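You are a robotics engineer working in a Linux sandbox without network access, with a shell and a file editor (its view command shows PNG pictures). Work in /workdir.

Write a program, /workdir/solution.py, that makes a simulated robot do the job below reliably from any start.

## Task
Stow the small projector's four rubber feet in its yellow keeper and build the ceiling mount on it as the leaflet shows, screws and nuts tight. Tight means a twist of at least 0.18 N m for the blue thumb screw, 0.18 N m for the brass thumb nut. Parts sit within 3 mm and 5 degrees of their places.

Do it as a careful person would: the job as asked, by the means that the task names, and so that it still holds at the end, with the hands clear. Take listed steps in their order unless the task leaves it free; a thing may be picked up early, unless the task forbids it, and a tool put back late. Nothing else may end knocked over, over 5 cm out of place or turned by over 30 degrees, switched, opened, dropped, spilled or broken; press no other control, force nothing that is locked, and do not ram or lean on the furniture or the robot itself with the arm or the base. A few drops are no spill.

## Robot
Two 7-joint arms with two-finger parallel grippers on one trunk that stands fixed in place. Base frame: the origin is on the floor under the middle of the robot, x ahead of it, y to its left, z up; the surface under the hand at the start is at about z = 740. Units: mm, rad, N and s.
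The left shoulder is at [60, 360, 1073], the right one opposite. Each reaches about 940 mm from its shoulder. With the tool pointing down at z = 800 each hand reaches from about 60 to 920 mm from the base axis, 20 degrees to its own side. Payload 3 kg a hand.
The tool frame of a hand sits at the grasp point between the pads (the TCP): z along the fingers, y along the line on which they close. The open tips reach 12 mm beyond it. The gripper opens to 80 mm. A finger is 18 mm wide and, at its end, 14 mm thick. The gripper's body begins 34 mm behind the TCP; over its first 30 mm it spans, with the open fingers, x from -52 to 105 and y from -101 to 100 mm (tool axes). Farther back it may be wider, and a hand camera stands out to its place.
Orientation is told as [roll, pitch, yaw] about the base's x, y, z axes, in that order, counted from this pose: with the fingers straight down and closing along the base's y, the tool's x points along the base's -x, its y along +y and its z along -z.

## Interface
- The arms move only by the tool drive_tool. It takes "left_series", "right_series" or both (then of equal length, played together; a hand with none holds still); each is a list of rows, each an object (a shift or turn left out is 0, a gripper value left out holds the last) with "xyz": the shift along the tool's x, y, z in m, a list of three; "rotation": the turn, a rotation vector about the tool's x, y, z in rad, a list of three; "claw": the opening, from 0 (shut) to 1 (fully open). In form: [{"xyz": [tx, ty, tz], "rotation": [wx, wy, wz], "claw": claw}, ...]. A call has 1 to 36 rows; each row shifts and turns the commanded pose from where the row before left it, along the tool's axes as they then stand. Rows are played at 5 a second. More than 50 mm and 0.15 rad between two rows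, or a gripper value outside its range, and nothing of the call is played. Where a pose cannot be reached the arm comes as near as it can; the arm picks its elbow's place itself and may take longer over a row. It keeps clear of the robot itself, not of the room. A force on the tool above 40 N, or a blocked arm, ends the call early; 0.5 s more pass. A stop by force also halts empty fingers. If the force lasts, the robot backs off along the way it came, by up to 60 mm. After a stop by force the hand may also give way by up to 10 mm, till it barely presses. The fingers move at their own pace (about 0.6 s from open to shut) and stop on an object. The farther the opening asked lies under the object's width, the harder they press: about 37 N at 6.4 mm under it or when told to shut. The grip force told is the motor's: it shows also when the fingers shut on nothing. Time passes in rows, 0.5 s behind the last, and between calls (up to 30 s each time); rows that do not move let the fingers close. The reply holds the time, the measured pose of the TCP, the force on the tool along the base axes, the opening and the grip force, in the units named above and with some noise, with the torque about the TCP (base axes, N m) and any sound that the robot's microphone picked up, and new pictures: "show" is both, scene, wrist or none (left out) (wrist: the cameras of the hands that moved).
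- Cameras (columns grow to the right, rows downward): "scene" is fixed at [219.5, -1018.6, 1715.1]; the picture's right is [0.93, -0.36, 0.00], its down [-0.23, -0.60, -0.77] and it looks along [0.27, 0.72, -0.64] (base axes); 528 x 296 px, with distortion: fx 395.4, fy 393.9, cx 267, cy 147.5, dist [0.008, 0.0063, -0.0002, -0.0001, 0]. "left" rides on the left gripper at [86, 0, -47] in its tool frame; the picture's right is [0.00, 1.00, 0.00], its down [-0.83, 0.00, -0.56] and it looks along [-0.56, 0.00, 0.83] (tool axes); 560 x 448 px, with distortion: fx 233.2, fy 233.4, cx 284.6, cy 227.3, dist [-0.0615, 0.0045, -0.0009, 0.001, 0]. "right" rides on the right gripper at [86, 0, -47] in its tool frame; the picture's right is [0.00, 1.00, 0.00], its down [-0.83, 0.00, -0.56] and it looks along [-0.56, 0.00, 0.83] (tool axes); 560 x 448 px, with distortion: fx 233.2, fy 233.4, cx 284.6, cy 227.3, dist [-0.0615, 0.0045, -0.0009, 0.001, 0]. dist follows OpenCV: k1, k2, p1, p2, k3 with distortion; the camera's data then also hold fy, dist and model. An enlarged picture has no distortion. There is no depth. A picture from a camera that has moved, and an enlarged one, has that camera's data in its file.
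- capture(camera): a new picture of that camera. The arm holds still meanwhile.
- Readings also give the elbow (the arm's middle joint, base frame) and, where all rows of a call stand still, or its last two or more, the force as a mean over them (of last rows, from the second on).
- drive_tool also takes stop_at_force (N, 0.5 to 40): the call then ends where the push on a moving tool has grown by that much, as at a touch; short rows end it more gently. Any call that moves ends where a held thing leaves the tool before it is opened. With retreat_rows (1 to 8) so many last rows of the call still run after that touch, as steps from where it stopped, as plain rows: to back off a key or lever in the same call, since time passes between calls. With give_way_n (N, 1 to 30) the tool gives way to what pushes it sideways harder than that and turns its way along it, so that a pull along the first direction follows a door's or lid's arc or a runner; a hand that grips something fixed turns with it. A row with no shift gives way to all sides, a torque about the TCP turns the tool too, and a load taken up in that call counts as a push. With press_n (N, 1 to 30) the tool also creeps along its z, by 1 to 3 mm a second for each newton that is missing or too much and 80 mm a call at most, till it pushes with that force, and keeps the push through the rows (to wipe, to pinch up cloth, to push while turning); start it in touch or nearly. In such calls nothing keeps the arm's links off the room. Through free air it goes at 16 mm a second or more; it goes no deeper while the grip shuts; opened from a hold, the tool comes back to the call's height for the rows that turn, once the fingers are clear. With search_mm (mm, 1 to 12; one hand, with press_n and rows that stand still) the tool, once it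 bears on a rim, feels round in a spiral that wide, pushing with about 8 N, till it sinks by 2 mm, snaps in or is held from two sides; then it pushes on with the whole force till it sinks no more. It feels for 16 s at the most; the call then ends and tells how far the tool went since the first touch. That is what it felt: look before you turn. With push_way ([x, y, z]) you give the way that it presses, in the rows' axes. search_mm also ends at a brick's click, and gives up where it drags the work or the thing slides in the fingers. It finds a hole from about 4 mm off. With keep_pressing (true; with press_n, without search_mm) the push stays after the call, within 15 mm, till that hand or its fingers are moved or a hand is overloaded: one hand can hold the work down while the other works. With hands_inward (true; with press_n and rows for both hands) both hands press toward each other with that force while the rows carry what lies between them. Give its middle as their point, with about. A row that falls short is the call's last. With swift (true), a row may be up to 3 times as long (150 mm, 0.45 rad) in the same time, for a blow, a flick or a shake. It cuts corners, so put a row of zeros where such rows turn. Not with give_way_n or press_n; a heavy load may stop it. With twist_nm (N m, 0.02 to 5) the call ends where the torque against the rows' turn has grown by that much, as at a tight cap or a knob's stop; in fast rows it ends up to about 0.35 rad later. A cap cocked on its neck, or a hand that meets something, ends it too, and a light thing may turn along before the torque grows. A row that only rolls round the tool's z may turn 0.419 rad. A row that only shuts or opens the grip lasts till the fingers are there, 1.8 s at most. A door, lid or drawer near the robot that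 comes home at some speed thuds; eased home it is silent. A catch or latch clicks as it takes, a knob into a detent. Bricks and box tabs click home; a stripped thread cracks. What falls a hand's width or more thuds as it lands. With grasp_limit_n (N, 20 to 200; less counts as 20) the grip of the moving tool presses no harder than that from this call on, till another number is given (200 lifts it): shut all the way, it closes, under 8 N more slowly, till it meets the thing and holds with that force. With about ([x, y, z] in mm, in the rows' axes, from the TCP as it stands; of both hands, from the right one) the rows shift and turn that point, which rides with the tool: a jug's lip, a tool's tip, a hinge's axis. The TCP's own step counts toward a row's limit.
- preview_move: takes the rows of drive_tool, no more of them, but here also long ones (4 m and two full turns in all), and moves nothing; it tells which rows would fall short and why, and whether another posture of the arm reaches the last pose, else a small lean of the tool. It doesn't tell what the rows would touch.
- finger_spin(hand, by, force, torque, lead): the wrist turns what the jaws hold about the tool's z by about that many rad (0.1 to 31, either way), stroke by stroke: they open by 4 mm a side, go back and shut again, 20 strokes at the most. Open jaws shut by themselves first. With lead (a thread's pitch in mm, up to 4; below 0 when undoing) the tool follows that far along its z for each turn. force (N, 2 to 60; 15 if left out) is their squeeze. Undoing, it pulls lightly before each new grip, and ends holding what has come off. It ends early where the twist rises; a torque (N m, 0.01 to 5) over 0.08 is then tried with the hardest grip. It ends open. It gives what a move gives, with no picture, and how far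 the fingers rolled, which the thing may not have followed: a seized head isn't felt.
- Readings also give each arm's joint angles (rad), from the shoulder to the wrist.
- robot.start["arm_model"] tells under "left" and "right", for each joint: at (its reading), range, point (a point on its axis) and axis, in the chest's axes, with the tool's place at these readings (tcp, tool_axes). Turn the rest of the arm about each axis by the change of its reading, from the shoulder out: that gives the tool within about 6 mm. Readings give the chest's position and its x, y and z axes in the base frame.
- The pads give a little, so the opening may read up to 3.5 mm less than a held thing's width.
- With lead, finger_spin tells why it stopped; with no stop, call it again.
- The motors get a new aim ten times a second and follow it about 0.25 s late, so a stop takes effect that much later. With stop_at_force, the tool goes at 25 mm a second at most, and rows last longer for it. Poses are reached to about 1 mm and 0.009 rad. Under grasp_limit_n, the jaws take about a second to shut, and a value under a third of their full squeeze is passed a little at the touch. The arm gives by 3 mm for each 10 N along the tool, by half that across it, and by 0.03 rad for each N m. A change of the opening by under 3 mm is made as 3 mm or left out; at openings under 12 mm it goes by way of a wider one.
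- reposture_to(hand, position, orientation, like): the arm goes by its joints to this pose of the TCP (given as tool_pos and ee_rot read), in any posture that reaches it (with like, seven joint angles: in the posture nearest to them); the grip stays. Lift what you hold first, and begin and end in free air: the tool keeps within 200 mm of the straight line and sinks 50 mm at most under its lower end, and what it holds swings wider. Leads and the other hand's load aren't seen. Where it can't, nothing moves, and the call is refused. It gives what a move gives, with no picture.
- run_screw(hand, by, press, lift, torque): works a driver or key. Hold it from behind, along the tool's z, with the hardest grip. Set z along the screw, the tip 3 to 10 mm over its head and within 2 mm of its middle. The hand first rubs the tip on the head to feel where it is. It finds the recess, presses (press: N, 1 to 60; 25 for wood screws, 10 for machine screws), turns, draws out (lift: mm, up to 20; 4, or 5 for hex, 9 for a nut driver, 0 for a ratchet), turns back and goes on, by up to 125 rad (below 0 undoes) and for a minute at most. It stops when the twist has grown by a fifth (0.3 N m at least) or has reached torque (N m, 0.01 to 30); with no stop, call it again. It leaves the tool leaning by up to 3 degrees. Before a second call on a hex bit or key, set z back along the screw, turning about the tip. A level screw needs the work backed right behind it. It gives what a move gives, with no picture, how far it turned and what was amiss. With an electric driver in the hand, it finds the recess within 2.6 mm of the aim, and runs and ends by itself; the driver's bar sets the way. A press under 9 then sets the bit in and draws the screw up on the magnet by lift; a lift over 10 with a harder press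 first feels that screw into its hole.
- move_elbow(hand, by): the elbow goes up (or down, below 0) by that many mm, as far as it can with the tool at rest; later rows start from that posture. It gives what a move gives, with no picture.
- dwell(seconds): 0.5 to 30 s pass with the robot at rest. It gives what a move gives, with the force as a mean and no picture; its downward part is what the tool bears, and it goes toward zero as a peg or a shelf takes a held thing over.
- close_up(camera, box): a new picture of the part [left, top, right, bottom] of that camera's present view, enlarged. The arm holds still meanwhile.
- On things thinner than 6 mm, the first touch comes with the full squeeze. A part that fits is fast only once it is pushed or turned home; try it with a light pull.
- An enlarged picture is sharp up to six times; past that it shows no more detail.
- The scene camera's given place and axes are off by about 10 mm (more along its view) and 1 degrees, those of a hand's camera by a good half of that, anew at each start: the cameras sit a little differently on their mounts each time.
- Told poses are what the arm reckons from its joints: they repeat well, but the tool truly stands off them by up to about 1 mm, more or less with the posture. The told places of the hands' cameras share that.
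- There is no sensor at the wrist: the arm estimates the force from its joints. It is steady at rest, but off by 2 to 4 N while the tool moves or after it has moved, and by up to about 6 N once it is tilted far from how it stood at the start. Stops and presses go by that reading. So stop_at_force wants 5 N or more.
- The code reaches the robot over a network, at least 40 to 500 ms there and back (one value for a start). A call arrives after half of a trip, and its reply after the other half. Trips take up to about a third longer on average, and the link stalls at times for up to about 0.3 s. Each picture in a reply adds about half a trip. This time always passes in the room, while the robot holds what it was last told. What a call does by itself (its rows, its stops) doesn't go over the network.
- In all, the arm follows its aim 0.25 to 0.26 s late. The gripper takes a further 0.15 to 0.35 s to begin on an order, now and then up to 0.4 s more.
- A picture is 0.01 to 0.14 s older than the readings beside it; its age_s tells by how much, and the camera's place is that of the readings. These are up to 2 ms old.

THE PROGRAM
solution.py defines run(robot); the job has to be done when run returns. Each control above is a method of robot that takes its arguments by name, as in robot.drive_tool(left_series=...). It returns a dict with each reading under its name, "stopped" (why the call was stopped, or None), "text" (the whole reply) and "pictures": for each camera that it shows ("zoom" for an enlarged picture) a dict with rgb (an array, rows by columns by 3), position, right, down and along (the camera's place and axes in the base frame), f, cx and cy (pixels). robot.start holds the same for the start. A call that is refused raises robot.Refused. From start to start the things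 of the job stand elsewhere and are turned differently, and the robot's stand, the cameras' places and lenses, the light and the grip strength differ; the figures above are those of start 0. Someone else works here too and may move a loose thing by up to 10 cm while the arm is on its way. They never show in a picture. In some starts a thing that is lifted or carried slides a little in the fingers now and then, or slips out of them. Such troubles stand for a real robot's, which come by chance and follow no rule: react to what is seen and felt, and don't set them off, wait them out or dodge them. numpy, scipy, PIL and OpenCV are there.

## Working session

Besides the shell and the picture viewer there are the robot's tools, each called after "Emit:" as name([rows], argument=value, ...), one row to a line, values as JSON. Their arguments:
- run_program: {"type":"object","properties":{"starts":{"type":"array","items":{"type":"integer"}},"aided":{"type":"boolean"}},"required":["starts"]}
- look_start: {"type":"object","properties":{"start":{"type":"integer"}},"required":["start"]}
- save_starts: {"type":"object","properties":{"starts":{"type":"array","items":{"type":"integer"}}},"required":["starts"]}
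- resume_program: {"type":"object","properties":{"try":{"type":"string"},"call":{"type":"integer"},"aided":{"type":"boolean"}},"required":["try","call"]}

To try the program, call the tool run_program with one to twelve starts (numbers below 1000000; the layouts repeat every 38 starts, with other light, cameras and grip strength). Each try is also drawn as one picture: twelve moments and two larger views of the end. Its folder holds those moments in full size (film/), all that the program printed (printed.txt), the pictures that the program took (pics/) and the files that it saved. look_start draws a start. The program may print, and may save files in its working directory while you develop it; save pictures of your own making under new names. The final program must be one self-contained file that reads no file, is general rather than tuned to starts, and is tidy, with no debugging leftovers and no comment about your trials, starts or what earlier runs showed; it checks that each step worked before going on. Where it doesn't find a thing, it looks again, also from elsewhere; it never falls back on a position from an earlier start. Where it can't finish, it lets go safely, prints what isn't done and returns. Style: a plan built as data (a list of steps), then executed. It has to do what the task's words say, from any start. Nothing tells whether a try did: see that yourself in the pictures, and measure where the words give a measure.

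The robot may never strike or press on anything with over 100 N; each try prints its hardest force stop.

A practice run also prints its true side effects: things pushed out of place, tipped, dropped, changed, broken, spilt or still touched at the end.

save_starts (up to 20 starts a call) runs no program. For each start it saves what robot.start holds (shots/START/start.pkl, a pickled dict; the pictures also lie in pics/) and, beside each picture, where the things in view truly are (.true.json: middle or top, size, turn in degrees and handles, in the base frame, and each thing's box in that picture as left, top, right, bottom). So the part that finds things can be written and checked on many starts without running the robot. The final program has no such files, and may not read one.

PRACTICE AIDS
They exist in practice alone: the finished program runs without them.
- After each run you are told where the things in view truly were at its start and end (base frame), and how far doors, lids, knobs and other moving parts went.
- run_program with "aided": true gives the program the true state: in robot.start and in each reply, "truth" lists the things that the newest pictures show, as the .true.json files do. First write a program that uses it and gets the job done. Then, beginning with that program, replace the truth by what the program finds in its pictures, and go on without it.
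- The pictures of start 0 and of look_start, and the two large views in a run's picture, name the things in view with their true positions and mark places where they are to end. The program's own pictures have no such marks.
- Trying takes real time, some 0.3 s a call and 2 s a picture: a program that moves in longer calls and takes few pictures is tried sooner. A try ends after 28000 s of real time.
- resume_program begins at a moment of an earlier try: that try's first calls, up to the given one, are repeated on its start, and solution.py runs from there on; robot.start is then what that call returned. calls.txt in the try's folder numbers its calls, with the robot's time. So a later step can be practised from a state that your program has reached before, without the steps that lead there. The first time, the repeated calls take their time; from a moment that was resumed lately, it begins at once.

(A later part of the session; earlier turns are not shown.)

```bash
cd /workdir && cat src/g_search.py | head -80; cut -c1-220 runs/034_start1/log.txt | tail -80; ls runs/034_start1 runs/034_start1/film; cat dev/x4.py
```

```text
# ------------------------------------------------------------------------------------------------ search

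REGION = np.array([[270, -600], [1020, 620]])  # the part of the table that is searched


class Volume:
    """How well some views agree on a colour in each cell of a box, leaving out what the known things hide."""

    CELL = 2.5

    def __init__(self, views, colour, low, high, things):
        self.low = np.array(low, float)
        count = ((np.array(high) - low) / self.CELL).astype(int) + 1
        levels = self.low[2] + self.CELL * np.arange(count[2])
        sums = np.zeros((count[2], count[1], count[0], 2), np.float32)
        for view in views:
            evidence, lens = np.log(0.08 + 0.92 * view.share(colour)), view.small_lens()
            cover = np.zeros_like(evidence) + view.heights(view.hand)
            for thing in things:
                cover = np.maximum(cover, view.heights(thing.solids) * (2 if thing.kind.colour == colour else 1))
            corners = np.c_[rectangle(0.5, 0.5) + 0.5, np.ones(4)] * [*evidence.shape[::-1], 1] @ np.linalg.inv(lens).T
            for level, height in zip(sums, levels):
                ground = view.eye + corners * (height - view.eye[2]) / np.minimum(corners[:, 2:], -1e-5)
                cells = (ground[:, :2] - self.low[:2]) / self.CELL
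                (x0, y0), (x1, y1) = np.clip([cells.min(0), cells.max(0) + 1], 0, count[:2]).astype(int)
                if x1 > x0 and y1 > y0 and height < view.eye[2] - 40:
                    origin = np.r_[self.low[:2] + self.CELL * np.array([x0, y0]), height] - view.eye
                    seen = (cover < height).astype(np.float32)
                    level[y0:y1, x0:x1] += cv2.warpPerspective(
                        cv2.merge([evidence * seen, seen]), lens @ np.c_[self.CELL * X, self.CELL * Y, origin],
                        (x1 - x0, y1 - y0), flags=cv2.INTER_LINEAR | cv2.WARP_INVERSE_MAP)
        sums[:, :, [0, -1]] = sums[:, [0, -1]] = sums[[0, -1]] = (-2, 1)
        # What few views show counts against a match, both inside a shape and around it.
        self.inner, self.outer = (np.exp((sums[..., 0] + doubt) / (sums[..., 1] + 0.5)).T for doubt in (-0.5, -0.25))

    def cells(self, points):
        index = np.clip(((points - self.low) / self.CELL + 0.5).astype(np.int32), 0, np.array(self.inner.shape) - 1)
        return tuple(np.moveaxis(index, -1, 0))

    def points(self, least):
        return self.low + self.CELL * np.argwhere(self.inner > least)

    def score(self, kind, poses, count=None):
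        """How much more of the colour there is inside a kind's shape than around it, at each of some poses."""
        turned, places = np.swapaxes(poses[:, :3, :3], 1, 2).astype(np.float32), poses[:, None, :3, 3].astype(np.float32)
        inner, outer = (values[self.cells(points[:count].astype(np.float32) @ turned + places)].mean(1)
                        for values, points in ((self.inner, kind.inner), (self.outer, kind.outer)))
        return inner - 0.75 * outer

    def climb(self, kind, poses, random, tilt):
        """Jog each pose to a better score nearby."""
        scores, centre = self.score(kind, poses), kind.inner.mean(0)
        spread = np.repeat([3 + kind.radius / 25, tilt], 3) * (1 if kind.grips else np.array([1, 1, 0, 0, 0, 1]))
        for share in (1, 1, 0.7, 0.5, 0.35, 0.25):
            jogs = random.normal(size=(len(poses) * 50, 6)) * spread * share
            tried = np.repeat(poses, 50, 0)
            axes = Rotation.from_rotvec(jogs[:, 3:]).as_matrix() @ tried[:, :3, :3]
            tried = frame(tried[:, :3, 3] + (tried[:, :3, :3] - axes) @ centre + jogs[:, :3], axes)
            found = self.score(kind, tried).reshape(-1, 50)
            better = found.max(1) > scores
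            poses[better] = tried[found.argmax(1) + 50 * np.arange(len(poses))][better]
            scores = np.maximum(scores, found.max(1))
        return poses, scores

    def guesses(self, kind, scene, random):
        """Poses, with their scores, that all lie at the place where the colour fits a kind best."""
        seeds, count = self.points(0.45), 40000
        seeds = seeds[scene.over_table(seeds)]
        if not len(seeds):
            return []
        attitudes, anchors, seeds = (a[random.integers(len(a), size=count)] for a in (kind.attitudes, kind.inner, seeds))
        poses = frame(seeds - (attitudes[:, :3, :3] @ anchors[..., None])[..., 0], attitudes[:, :3, :3])
        if not kind.grips:
            poses[:, 2, 3] = scene.table
        poses = poses[np.argsort(-self.score(kind, poses, 24))[:2000]]
        poses, scores = self.climb(kind, poses[np.argsort(-self.score(kind, poses))[:40]], random, 0.1)
        best, centre = poses[scores.argmax()], kind.inner.mean(0)
        poses = np.vstack([frame(apply(best, centre)) @ kind.attitudes @ frame(-centre), [best]])
        poses, scores = self.climb(kind, poses, random, 0.05)
        restful = (np.abs(poses[:, 2, None, :3] - np.array(kind.rests)[:, 2, :3]).max(-1) < 0.25).any(1)
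STEP 35 place the locking pin through the post
X repo 0.9 1.69 ok [ 0.09  0.85  0.12  0.91  0.08  1.68 -0.49] err [-0.15 -0.08 -0.07] fk [ 0.18 -0.11  0.7 ]
X repo 0.82 1.69 ok [ 0.09  0.85  0.13  0.83  0.08  1.68 -0.49] err [-0.23  0.45  0.07] fk [-0.48  0.23 -0.13]
X repo 0.76 1.69 ok [ 0.09  0.86  0.13  0.75  0.08  1.69 -0.49] err [ 0.46 -0.58 -0.47] fk [-0.13 -0.08 -0.6 ]
X repo 0.7 1.69 ok [ 0.09  0.85  0.13  0.69  0.07  1.69 -0.49] err [ 0.8  -0.21 -0.24] fk [-0.01 -0.4   0.39]
X repo 0.62 1.69 ok [ 0.09  0.86  0.14  0.61  0.07  1.7  -0.49] err [0.45 0.18 0.24] fk [0.07 0.22 0.48]
X drive 10 q4 0.90 err [ 0.07 -0.09  0.46] [-1.6  2.6  1.2] None
X drive 16 q4 0.81 err [-0.17 -0.09  0.21] [-1.1  2.5  1.8] None
X drive 20 q4 0.70 err [ 0.14  0.41 -0.48] [0.2 0.7 0.3] None
X drive 23 q4 0.67 err [-0.38  0.46 -0.01] [ 0.1  0.3 -0.1] None
X drive 26 q4 0.50 err [ 0.3   0.02 -0.23] [-0.6  0.9  0.3] None
X repo 0.9 0.4 ok [ 0.07  0.85  0.14  0.9   0.04  0.4  -0.48] err [-0.02  0.75  0.33] fk [-0.14 -0.06  0.93]
X repo 0.82 0.4 ok [ 0.07  0.85  0.15  0.82  0.05  0.4  -0.48] err [-0.2   0.03 -0.08] fk [-0.25 -0.94 -0.26]
   REFUSED after 1197 reposture_to was refused: it found no way there; nothing moved left [-0.03  0.26 -0.04  1.53  0.01  1.35 -0.07] -> [ 0.1   0.85  0.1   0.76  0.1   0.4  -0.5 ]
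X repo 0.76 0.4 refused
   REFUSED after 1198 reposture_to was refused: it found no way there; nothing moved left [-0.02  0.26 -0.04  1.53  0.01  1.36 -0.07] -> [ 0.1   0.85  0.1   0.7   0.1   0.4  -0.5 ]
X repo 0.7 0.4 refused
   REFUSED after 1199 reposture_to was refused: it found no way there; nothing moved left [-0.02  0.26 -0.04  1.53  0.01  1.36 -0.07] -> [ 0.1   0.85  0.1   0.62  0.1   0.4  -0.5 ]
X repo 0.62 0.4 refused
X drive 10 q4 0.89 err [-0.43 -0.61  0.56] [-1.   0.6 -1. ] None
X drive 16 q4 0.79 err [ 0.03 -0.31  0.41] [ 0.2  2.2 -1.6] None
X drive 20 q4 0.72 err [-0.17 -0.02  0.61] [ 0.9  2.1 -2.5] None
X drive 23 q4 0.63 err [ 0.41 -0.17 -0.01] [ 1.3  3.4 -2.5] None
X drive 26 q4 0.42 err [-0.01 -0.22 -1.53] [ 1.8  0.4 -2.6] None
   sits False out -48.05 aside 363.03 angle 177.3
 PULL left [636.63   4.99 739.8 ] -> [601.69 -43.79 739.8 ] 0 deg cpu 117
  fit#230 measure_projector projector ok sup 0.71 n 375 d [-0.3  -1.04 -0.37] rot 0.1
   gap 25.4
X pull [-34.94 -48.78  -0.  ] went [-25.1 -37.   -0.2] ang 1.2 [11.8 19.4  4. ] [ 0.   -0.06 -0.06] 25.4 it fell short lean 39 [ 0.5  -0.87 -0.  ]
  fit#231 locate_projector projector ok sup 0.19/0.72 n 847 d [ 7.2  12.86 -0.95] rot 1.5
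   projector moved by 18.0
   sits False out -27.26 aside 327.85 angle 176.5
 PULL left [608.6  -31.7  738.48] -> [597.35 -48.24 738.48] 0 deg cpu 132
  fit#232 measure_projector projector ok sup 0.70 n 373 d [1.04 0.56 0.92] rot 0.2
   gap 25.4
X pull [-11.25 -16.54   0.  ] went [-4.7 -8.3  0.2] ang 0.9 [ 8.4 13.6  2.7] [-0.13  0.05 -0.01] 25.4 it fell short lean 39 [ 0.52 -0.85 -0.  ]
  fit#233 locate_projector projector ok sup 0.23/0.66 n 844 d [ 7.04 10.61 -1.07] rot 1.0
   projector moved by 15.0
   sits False out -28.36 aside 322.79 angle 175.8
 PULL left [605.42 -36.9  738.32] -> [592.91 -51.25 738.32] 2 deg cpu 152
  fit#234 measure_projector projector ok sup 0.70 n 372 d [0.87 1.13 0.8 ] rot 0.1
   gap 25.4
X pull [-16.06 -11.88   0.  ] went [-6.6 -3.  -0.1] ang 0.8 [14.8 14.6  2.3] [-0.38  0.11 -0.03] 25.4 it fell short lean 39 [ 0.53 -0.84  0.  ]
  fit#235 locate_projector projector ok sup 0.22/0.67 n 817 d [-8.   16.42 -0.57] rot 6.4
   projector moved by 34.3
   sits False out 36.22 aside 322.07 angle 174.3
 transfer locking pin right [ 601. -338.  762.] -> [604. -36. 877.] final lean [28, 30] w 16.0  cpu 156
  fit#236 sight locking pin ok sup 0.67/0.70 n 246 d [0.32 1.32 1.25] rot 2.3
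 SETBACK sb1 call 1292: the locking pin or something else was in the way of the fingers @ place>pick>grasp>close_in
  fit#237 look_about screw tray ok sup 0.71 n 1617 d [ 0.04  0.55 -0.19] rot 0.1
  find#12 locking pin x1 4v 2s 0.71(600,-337,762 89°)
   sits False out 36.43 aside 321.17 angle 174.0
 transfer locking pin right [ 601. -338.  763.] -> [604. -36. 877.] final lean [29, 30] w 16.0  cpu 159
   REFUSED after 1304 reposture_to was refused: it found no way there; nothing moved right [-0.03  0.17 -0.05  1.99  0.37  1.24  0.81] -> [-0.43  0.35  0.35  2.38 -2.21  0.15 -1.11]
  fit#238 sight locking pin ok sup 0.67 n 248 d [0.19 0.79 0.73] rot 0.7
 SETBACK sb2 call 1310: the locking pin or something else was in the way of the fingers @ place>pick>grasp>close_in
  fit#239 look_about screw tray ok sup 0.71 n 1625 d [-0.09  0.2  -0.  ] rot 0.0
  find#13 locking pin x1 4v 1s 0.73(600,-337,763 89°)
   sits False out 36.27 aside 320.88 angle 174.1
 transfer locking pin right [ 601. -337.  763.] -> [604. -36. 877.] final lean [32, 30] w 16.0  cpu 161
  fit#240 sight locking pin ok sup 0.68 n 281 d [0.2  0.21 0.79] rot 0.9
   [1327 drive_tool STOP: stopped in row 2 (right hand): the force on the tool passed its limit at 40 N (the readings are from after the stop); the commanded pose is now the measured one] [-1.  -3.1  0.6]
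 SETBACK sb3 call 1328: the locking pin or something else was in the way of the fingers @ place>pick>grasp>close_in
  fit#241 look_about screw tray ok sup 0.71 n 1629 d [0.08 0.04 0.06] rot 0.0
  find#14 locking pin x1 4v 1s 0.72(600,-337,763 89°)
   sits False out 36.37 aside 320.75 angle 174.2
 transfer locking pin right [ 601. -337.  763.] -> [604. -36. 877.] final lean [34, 30] w 16.0  cpu 163
  fit#242 sight locking pin ok sup 0.72 n 282 d [0.15 0.48 0.5 ] rot 1.0
 SETBACK sb4 call 1346: the locking pin or something else was in the way of the fingers @ place>pick>grasp>close_in
  fit#243 look_about screw tray ok sup 0.73 n 1623 d [ 0.07  0.1  -0.06] rot 0.0
  find#15 locking pin x1 4v 2s 0.72(600,-336,762 89°)
   sits False out 36.30 aside 320.28 angle 174.8
 transfer locking pin right [ 601. -337.  763.] -> [338.  30. 748.] STOP lean [2, 7] w 16.0  cpu 167
  fit#244 sight locking pin ok sup 0.71 n 262 d [-0.03  0.11  0.84] rot 1.0
   gap 15.6
  fit#245 measure_hold locking pin ok sup 0.60 n 272 d [-0.09 -0.22  0.11] rot 0.3
  fit#246 measure_hold locking pin ok sup 0.60 n 271 d [-0.08 -0.09  0.15] rot 0.5
   lowered NO TOUCH [-0.1   0.23 -0.07] [-0.8 -2.1  2.2]
  fit#247 sight locking pin ok sup 0.45/0.55 n 333 d [ 0.34 -0.62  0.79] rot 5.9
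ENOUGH at 35 t 1947 cpu 167 | pull | pull | pull | 35:locking pin or something else was in way of fingers | 35:locking pin or something else was in way of fingers | 35:locking pin or something else was in way of fingers 
runs/034_start1:
calls.txt
ck35.pkl
film
film.png
finds
fits
log.txt
pics
printed.txt
sb1.pkl
sb2.pkl
sb3.pkl
sb4.pkl
solution.py

runs/034_start1/film:
00_0s.png
01_58s.png
02_106s.png
03_203s.png
04_311s.png
05_477s.png
06_653s.png
07_850s.png
08_1049s.png
09_1291s.png
10_1589s.png
11_1947s.png
def HOOK(w,k,plan):
    if LOG.get('x'): return
    LOG['x']=1; h=w.hands[0]
    for q6 in (1.69,0.4):
        for q4 in (0.9,0.82,0.76,0.7,0.62):
            w.travel(h,h.arm.posture(frame([700,400,1150],DOWN)))
            q=np.array([0.1,0.85,0.1,q4,0.1,q6,-0.5])
            try:
                h.reposture(q); h.call('dwell',seconds=.5); print('X repo',q4,q6,'ok',h.joints,'err',(h.pose-h.arm.tool(q))[:3,3],'fk',(h.pose-h.arm.tool(h.joints))[:3,3],loud=True)
            except Setback as e: print('X repo',q4,q6,'refused',loud=True)
        q[3]=1.0; h.reposture(q); way=unit(h.arm.balls(h.joints[None])[0,6,:3]-h.arm.shoulder); p0=h.pose
        for d in (10,16,20,23,26):
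            st=h.move(frame(d*way)@p0,step=5,rest=2); print('X drive',d,'q4 %.2f'%h.joints[3],'err',(h.pose-frame(d*way)@p0)[:3,3],h.reading('ft_force'),st,loud=True)
        h.move(p0)
_move=Hand.move
def move(h,*poses,**k):
    p0=h.pose; r=_move(h,*poses,**k)
    if sys._getframe(1).f_code.co_name=='pull': print('X pull',(poses[-1]-p0)[:3,3],'went',(h.pose-p0)[:3,3],'ang %.1f'%np.degrees(apart(poses[-1],h.pose)[1]),h.reading('ft_force'),h.reading('ft_torque'),h.gap,r,'lean',lean(p0),p0[:3,1],loud=True)
    return r
Hand.move=move
```

```bash
cd /workdir && cat dev/show.py; cat dev/mont.py; python dev/show.py 034_start1 230 231 233 235 236 237 c=3 n=1 s=0.9
```

```text
# usage: show.py RUN ids... [c=cols s=scale] : overlays (green=new, magenta=old if o=1)
exec(open('/workdir/dev/env.py').read())
KINDS={k.name:k for k in globals().values() if isinstance(k,Kind)}
def fat(d): return View(dict(rgb=cv2.imdecode(d['jpg'],1),f=d['f'],cx=d['cx'],cy=d['cy']),d['pose'],Solids(*d['hand']))
def load(run,i):
    d=pickle.load(open(glob.glob(f'/workdir/runs/{run}*/fits/{i}.pkl')[0],'rb')); d['views']=[fat(v) for v in d['views']]; d['blockers']=Solids(*d['blockers']); d['kind']=KINDS[d['kind']]; d['shape']=Shape().include(d['kind'].shape); [d['shape'].include(KINDS[n].shape,T) for n,T in d.get('parts',[])]; return d
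if __name__=='__main__' and len(sys.argv)>2:
    o=dict(c=4,s=.7,o=0,g=.7,n=1); o.update({a[0]:float(a[2:]) for a in sys.argv[2:] if '=' in a}); I=[];L=[]
    for i in sys.argv[2:]:
        if '=' in i: continue
        d=load(sys.argv[1],i)
        for v in d['views'][:4]: I.append(draw(v,[(d['shape'],d['new'])]*int(o['n'])+[(d['shape'],d['old'])]*int(o['o']),d['blockers'],o['g'])); L.append(i)
    sheet(I,'/workdir/m1.png',int(o['c']),o['s'],labels=L)
import sys
from PIL import Image, ImageDraw
def mont(files,out,cols=3,scale=1.0,rot=0,label=True):
    ims=[Image.open(f).convert('RGB').rotate(rot,expand=True) for f in files]
    w=max(i.width for i in ims);h=max(i.height for i in ims)
    w=int(w*scale);h=int(h*scale)
    rows=(len(ims)+cols-1)//cols
    W=Image.new('RGB',(w*cols,h*rows))
    for k,(m,f) in enumerate(zip(ims,files)):
        m=m.resize((int(m.width*scale),int(m.height*scale)),Image.LANCZOS)
        if label: ImageDraw.Draw(m).text((3,3),'/'.join(f.split('/')[-3::2]),fill=(0,255,0))
        W.paste(m,((k%cols)*w,(k//cols)*h))
    W.save(out)
if __name__=='__main__':
    out=sys.argv[1];cols=int(sys.argv[2]);sc=float(sys.argv[3]);rot=int(sys.argv[4])
    mont(sys.argv[5:],out,cols,sc,rot)
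```

View /workdir/m1.png

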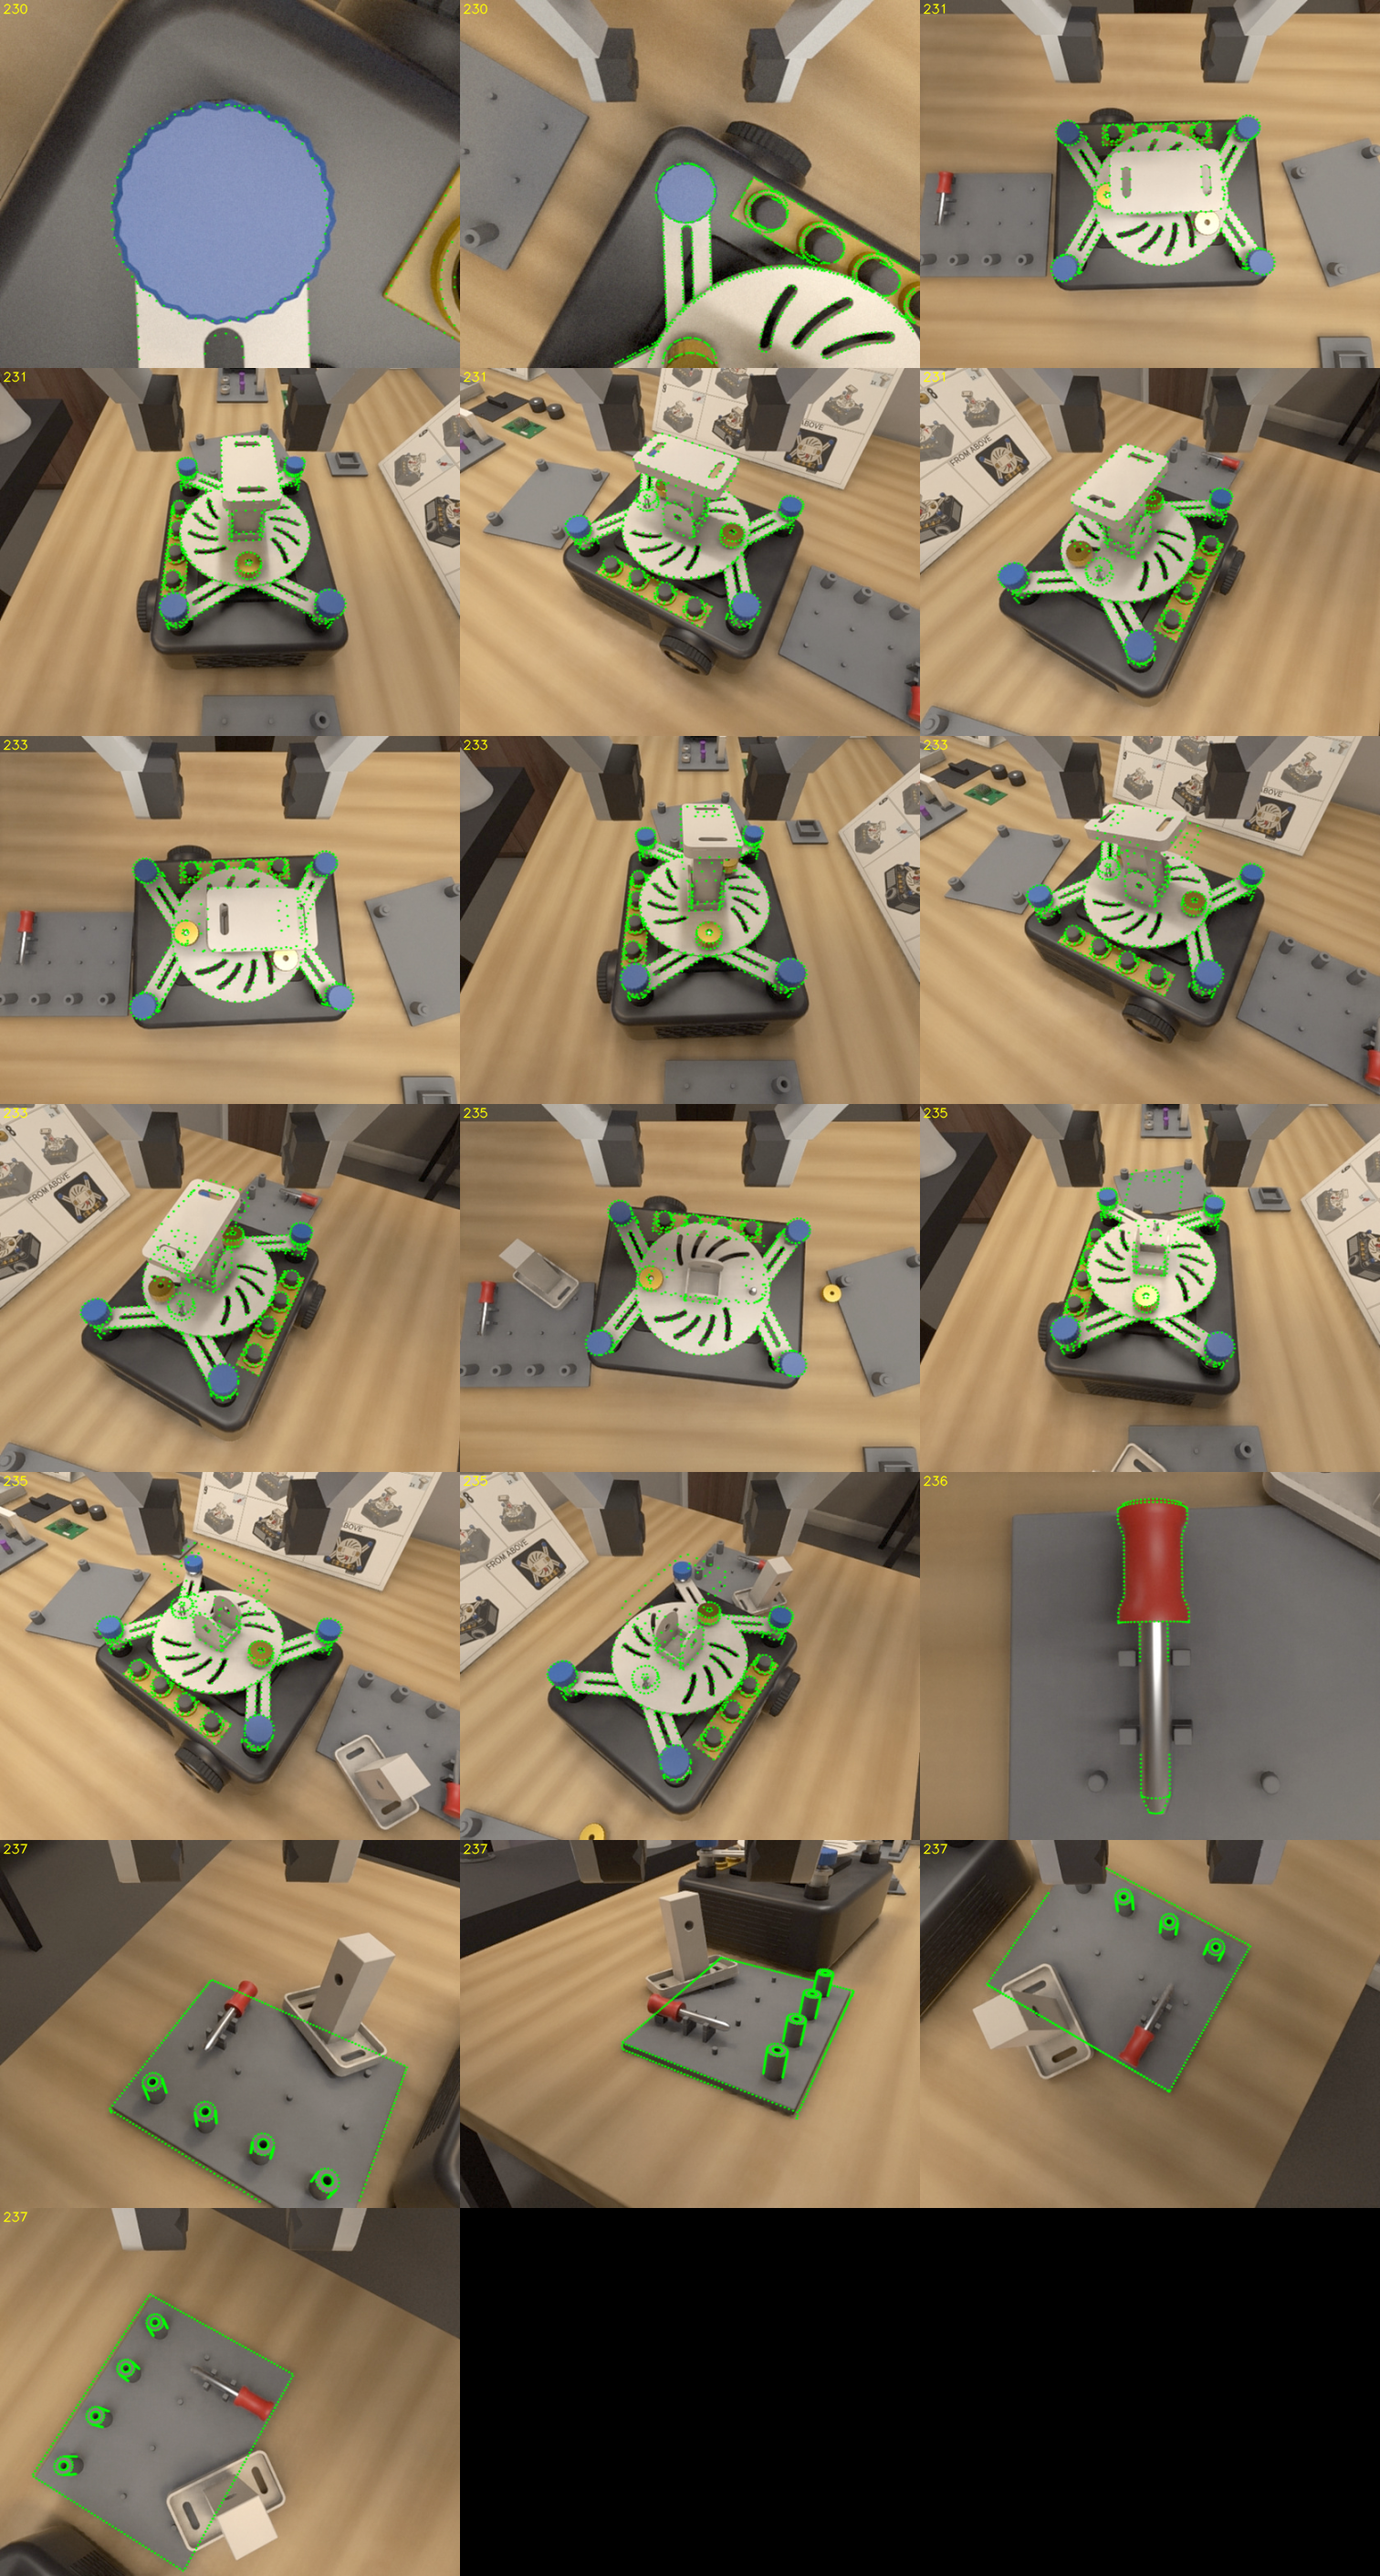

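```bash
cd /workdir && grep -n "STEP" runs/031_start1/log.txt | tail -8; sed -n '/STEP 25/,$p' runs/031_start1/log.txt | cut -c1-260 | head -70; tail -25 runs/034_start1/printed.txt | cut -c1-250; sed -n '1235,1275p' runs/034_start1/calls.txt | cut -c1-150
```

```text
356:STEP 23 tighten thumb screw 4 in its socket
368:STEP 24 place the disc on the studs
387:STEP 25 place thumb nut 1 on its stud
402:STEP 26 place thumb nut 2 on its stud
417:STEP 27 tighten thumb nut 1 on its stud
429:STEP 28 tighten thumb nut 2 on its stud
441:STEP 29 place the drop post in the clevis
460:STEP 30 place the locking pin through the post
STEP 25 place thumb nut 1 on its stud
   sits False out -110.59 aside 377.21 angle 1.8
 transfer thumb nut right [ 636. -430.  747.] -> [637. -52. 850.] final lean [1, 0] w 26.4 cpu 82
  fit#188 sight thumb nut ok sup 0.75 n 165 d [-0.23  1.03  0.12] rot 1.8
   gap 26.3
  fit#189 measure_hold thumb nut ok sup 0.75 n 180 d [ 0.19 -0.63  0.34] rot 0.8
  fit#190 measure_projector projector ok sup 0.73 n 481 d [-0.25  0.42  0.53] rot 0.0
  fit#191 measure_site mount arm ok sup 0.77 n 139 d [-0.07  0.06  0.04] rot 0.1
  fit#192 measure_hold thumb nut ok sup 0.76 n 180 d [-0.   -0.16  0.07] rot 0.0
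   lowered touch [-0.25 -0.62  0.68] [-2.7 -1.9 -1.5]
  fit#193 measure_projector projector ok sup 0.71 n 438 d [-0.17 -0.36 -0.31] rot 0.0
  fit#194 measure_site mount arm ok sup 0.85 n 64 d [-0.05  0.06  0.  ] rot 0.0
  fit#195 measure_seated thumb nut ok sup 0.71/0.72 n 165 d [ 0.01 -0.04  0.39] rot 0.2
   sits True out 6.39 aside 0.04 angle 0.2
== checkpoint step 26 call 881 t 1128.8 cpu 83
STEP 26 place thumb nut 2 on its stud
   sits False out -105.67 aside 297.27 angle 88.6
 transfer thumb nut left [ 544. -222.  753.] -> [636.  60. 850.] final lean [43, 45] w 26.4 cpu 83
  fit#196 sight thumb nut ok sup 0.80 n 198 d [0.24 0.49 0.66] rot 1.6
   gap 25.6
  fit#197 measure_hold thumb nut ok sup 0.68/0.71 n 188 d [ 0.16 -0.41 -0.31] rot 1.5
  fit#198 measure_projector projector ok sup 0.67/0.66 n 386 d [0.28 0.22 0.84] rot 0.3
  fit#199 measure_site mount arm ok sup 0.81 n 135 d [-0.11 -0.45  0.01] rot 0.1
  fit#200 measure_hold thumb nut ok sup 0.72/0.70 n 209 d [-0.27  0.13 -0.03] rot 0.1
   lowered touch [0.28 0.57 0.11] [-0.4  1.9  0.5]
  fit#201 measure_projector projector ok sup 0.71 n 364 d [ 0.17  0.19 -0.39] rot 0.0
  fit#202 measure_site mount arm ok sup 0.89 n 86 d [-0.04 -0.19  0.03] rot 0.0
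  fit#203 measure_seated thumb nut ok sup 0.80 n 196 d [0.28 0.62 0.52] rot 0.2
   sits True out 6.52 aside 0.68 angle 0.2
== checkpoint step 27 call 907 t 1163.8 cpu 85
STEP 27 tighten thumb nut 1 on its stud
  fit#204 measure_projector projector ok sup 0.70 n 454 d [0.13 0.36 0.24] rot 0.2
  fit#205 measure_site mount arm ok sup 0.79 n 82 d [-0.05 -0.16  0.05] rot 0.0
  fit#206 measure_seated thumb nut ok sup 0.73 n 165 d [-0.19 -0.06  0.52] rot 0.8
   sits True out 6.52 aside 0.20 angle 0.8
   strokes 36 23/-8 *2/6 -12/12 -1/5 20/-3 *6/8 5/12 0/4 9/1 11/15 -3/2 -4/6 3/1 4/-6 7/-2 10/-5 -9/20 2/0 1/4 2/10 0/4 0/16 -3/-5 -5/-9 1/14 -18/9 -6/1 14/6 *5/1 10/5 -6/9 7/4 -4/7 8/3 13/7 *20/12 [-0.6  0.9 -1.2]
  fit#207 measure_projector projector ok sup 0.57 n 460 d [ 0.02 -0.53 -0.14] rot 0.0
  fit#208 measure_site mount arm ok sup 0.82 n 83 d [-0.06 -0.11  0.06] rot 0.1
  fit#209 measure_seated thumb nut ok sup 0.73 n 165 d [-0.22  0.1   0.82] rot 0.7
   sits True out 0.82 aside 0.24 angle 0.7
  fit#210 measure_seated thumb nut ok sup 0.72 n 165 d [ 0.11 -0.26  0.04] rot 0.0
== checkpoint step 28 call 1013 t 1330.6 cpu 86
STEP 28 tighten thumb nut 2 on its stud
  fit#211 measure_projector projector ok sup 0.66 n 509 d [-0.22  0.02  0.  ] rot 0.0
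  fit#212 measure_site mount arm ok sup 0.87 n 38 d [-0.07 -0.14  0.01] rot 0.0
  fit#213 measure_seated thumb nut ok sup 0.67/0.68 n 165 d [0.42 0.66 0.7 ] rot 0.7
   sits True out 6.70 aside 0.79 angle 0.7
   strokes 31 16/7 *4/10 13/7 *1/4 11/-4 11/9 26/1 *8/-3 13/10 *12/23 13/8 *4/14 1/13 13/11 *4/10 10/-8 8/0 10/6 9/21 28/9 *7/3 13/11 *5/8 16/13 *3/7 4/2 0/10 1/16 16/15 *15/13 *28/8 [-1.1  0.6  1.6]
  fit#214 measure_projector projector ok sup 0.57 n 500 d [-0.02  0.41  0.01] rot 0.1
  fit#215 measure_site mount arm ok sup 0.87 n 31 d [0.27 0.13 0.  ] rot 0.0
  fit#216 measure_seated thumb nut ok sup 0.70 n 166 d [-0.21  0.08  1.05] rot 0.8
   sits True out 1.05 aside 0.23 angle 0.8
  fit#217 measure_seated thumb nut ok sup 0.68 n 165 d [ 0.11 -0.35  0.06] rot 0.0
== checkpoint step 29 call 1143 t 1503.9 cpu 88
STEP 29 place the drop post in the clevis
   sits False out -110.91 aside 374.80 angle 55.7
 transfer drop post left [862. 305. 784.] -> [636.   6. 851.] final lean [10, 10] w 50.0 cpu 88
  fit#218 sight drop post ok sup 0.90 n 255 d [-0.55  0.07  0.25] rot 0.1
   gap 49.8
  fit#219 measure_hold drop post ok sup 0.82 n 272 d [ 0.03 -0.17  0.04] rot 0.5
  fit#220 measure_projector projector ok sup 0.64 n 855 d [ 0.24  0.17 -0.25] rot 0.1
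  fit#221 measure_site mount disc ok sup 0.65 n 423 d [-0.01 -0.13  0.03] rot 0.0
  fit#222 measure_site mount disc ok sup 0.64 n 424 d [0.07 0.18 0.  ] rot 0.0
  fit#223 measure_hold drop post ok sup 0.90 n 274 d [-0.09 -0.02  0.02] rot 0.2
   lowered NO TOUCH [ 0.   -0.59  0.71] [-2.2  1.3  4.3]
  fit#224 measure_projector projector ok sup 0.74 n 232 d [-0.32 -0.3   0.28] rot 0.0
  fit#225 measure_projector projector ok sup 0.67 n 455 d [0.21 0.1  0.08] rot 0.0
  fit#226 measure_site mount disc ok sup 0.73 n 189 d [-0.04 -0.01  0.06] rot 0.0
  fit#227 measure_site mount disc ok sup 0.73/0.74 n 191 d [0.08 0.06 0.01] rot 0.1
  fit#228 measure_seated drop post ok sup 0.87 n 233 d [ 0.18 -0.09  0.61] rot 0.3
X repo 0.9 1.69 ok [ 0.09  0.85  0.12  0.91  0.08  1.68 -0.49] err [-0.15 -0.08 -0.07] fk [ 0.18 -0.11  0.7 ]
X repo 0.82 1.69 ok [ 0.09  0.85  0.13  0.83  0.08  1.68 -0.49] err [-0.23  0.45  0.07] fk [-0.48  0.23 -0.13]
X repo 0.76 1.69 ok [ 0.09  0.86  0.13  0.75  0.08  1.69 -0.49] err [ 0.46 -0.58 -0.47] fk [-0.13 -0.08 -0.6 ]
X repo 0.7 1.69 ok [ 0.09  0.85  0.13  0.69  0.07  1.69 -0.49] err [ 0.8  -0.21 -0.24] fk [-0.01 -0.4   0.39]
X repo 0.62 1.69 ok [ 0.09  0.86  0.14  0.61  0.07  1.7  -0.49] err [0.45 0.18 0.24] fk [0.07 0.22 0.48]
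X drive 10 q4 0.90 err [ 0.07 -0.09  0.46] [-1.6  2.6  1.2] None
X drive 16 q4 0.81 err [-0.17 -0.09  0.21] [-1.1  2.5  1.8] None
X drive 20 q4 0.70 err [ 0.14  0.41 -0.48] [0.2 0.7 0.3] None
X drive 23 q4 0.67 err [-0.38  0.46 -0.01] [ 0.1  0.3 -0.1] None
X drive 26 q4 0.50 err [ 0.3   0.02 -0.23] [-0.6  0.9  0.3] None
X repo 0.9 0.4 ok [ 0.07  0.85  0.14  0.9   0.04  0.4  -0.48] err [-0.02  0.75  0.33] fk [-0.14 -0.06  0.93]
X repo 0.82 0.4 ok [ 0.07  0.85  0.15  0.82  0.05  0.4  -0.48] err [-0.2   0.03 -0.08] fk [-0.25 -0.94 -0.26]
X repo 0.76 0.4 refused
X repo 0.7 0.4 refused
X repo 0.62 0.4 refused
X drive 10 q4 0.89 err [-0.43 -0.61  0.56] [-1.   0.6 -1. ] None
X drive 16 q4 0.79 err [ 0.03 -0.31  0.41] [ 0.2  2.2 -1.6] None
X drive 20 q4 0.72 err [-0.17 -0.02  0.61] [ 0.9  2.1 -2.5] None
X drive 23 q4 0.63 err [ 0.41 -0.17 -0.01] [ 1.3  3.4 -2.5] None
X drive 26 q4 0.42 err [-0.01 -0.22 -1.53] [ 1.8  0.4 -2.6] None
X pull [-34.94 -48.78  -0.  ] went [-25.1 -37.   -0.2] ang 1.2 [11.8 19.4  4. ] [ 0.   -0.06 -0.06] 25.4 it fell short lean 39 [ 0.5  -0.87 -0.  ]
X pull [-11.25 -16.54   0.  ] went [-4.7 -8.3  0.2] ang 0.9 [ 8.4 13.6  2.7] [-0.13  0.05 -0.01] 25.4 it fell short lean 39 [ 0.52 -0.85 -0.  ]
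X pull [-16.06 -11.88   0.  ] went [-6.6 -3.  -0.1] ang 0.8 [14.8 14.6  2.3] [-0.38  0.11 -0.03] 25.4 it fell short lean 39 [ 0.53 -0.84  0.  ]
ENOUGH at 35 t 1947 cpu 167 | pull | pull | pull | 35:locking pin or something else was in way of fingers | 35:locking pin or something else was in way of fingers | 35:locking pin or something else was in way of fingers | 35:locking pin or something 
1235 1698.4 s reposture_to
1236 1699.2 s drive_tool
1237 1699.3 s close_up
1238 1699.4 s close_up
1239 1702.3 s drive_tool
1240 1704.1 s drive_tool
1241 1705.3 s drive_tool
1242 1706.8 s drive_tool
1243 1708.4 s drive_tool
1244 1710.0 s drive_tool
1245 1712.7 s reposture_to
1246 1715.3 s reposture_to
1247 1718.8 s reposture_to
1248 1719.9 s dwell
1249 1720.0 s close_up
1250 1722.4 s reposture_to
1251 1723.5 s dwell
1252 1723.6 s close_up
1253 1726.0 s reposture_to
1254 1727.2 s dwell
1255 1727.3 s close_up
1256 1730.4 s reposture_to
1257 1731.5 s dwell
1258 1731.6 s close_up
1259 1754.3 s reposture_to
1260 1756.8 s reposture_to
1261 1759.4 s reposture_to
1262 1760.4 s reposture_to
1263 1762.0 s drive_tool
1264 1762.0 s close_up
1265 1762.2 s close_up
1266 1765.0 s drive_tool
1267 1766.8 s drive_tool
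1268 1768.0 s drive_tool
1269 1769.7 s drive_tool
1270 1771.3 s drive_tool
1271 1772.9 s drive_tool
1272 1774.8 s reposture_to
1273 1777.5 s reposture_to
1274 1781.0 s reposture_to
1275 1782.1 s dwell
```

```bash
cd /workdir && ls runs/031_start1/film runs/034_start1/pics | head -40; ls runs/034_start1/pics | wc -l; python dev/show.py 031_start1 211 214 216 225 c=3 n=0 s=0.5; sed -n '1160,1170p' runs/034_start1/calls.txt;  sed -n '1160,1170p' runs/031_start1/calls.txt
```

```text
runs/031_start1/film:
00_0s.png
01_58s.png
02_106s.png
03_182s.png
04_281s.png
05_431s.png
06_661s.png
07_862s.png
08_1062s.png
09_1242s.png
10_1528s.png
11_1801s.png

runs/034_start1/pics:
1277_zoom.json
1277_zoom.png
1278_zoom.json
1278_zoom.png
1289_zoom.json
1289_zoom.png
1292_zoom.json
1292_zoom.png
1295_zoom.json
1295_zoom.png
1299_zoom.json
1299_zoom.png
1305_zoom.json
1305_zoom.png
1306_zoom.json
1306_zoom.png
1317_zoom.json
1317_zoom.png
1320_zoom.json
1320_zoom.png
1323_zoom.json
1323_zoom.png
1326_zoom.json
1326_zoom.png
1333_zoom.json
84
1160 1532.7 s close_up
1161 1534.5 s drive_tool
1162 1536.1 s drive_tool
1163 1536.2 s close_up
1164 1536.4 s close_up
1165 1536.5 s close_up
1166 1537.2 s close_up
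1167 1538.5 s dwell
1168 1539.6 s dwell
1169 1541.9 s reposture_to
1170 1543.8 s reposture_to
1160 1525.7 s close_up
1161 1528.0 s drive_tool
1162 1529.6 s drive_tool
1163 1529.7 s close_up
1164 1529.9 s close_up
1165 1530.0 s close_up
1166 1530.8 s close_up
1167 1532.0 s dwell
1168 1564.0 s reposture_to
1169 1565.0 s reposture_to
1170 1566.2 s drive_tool
```

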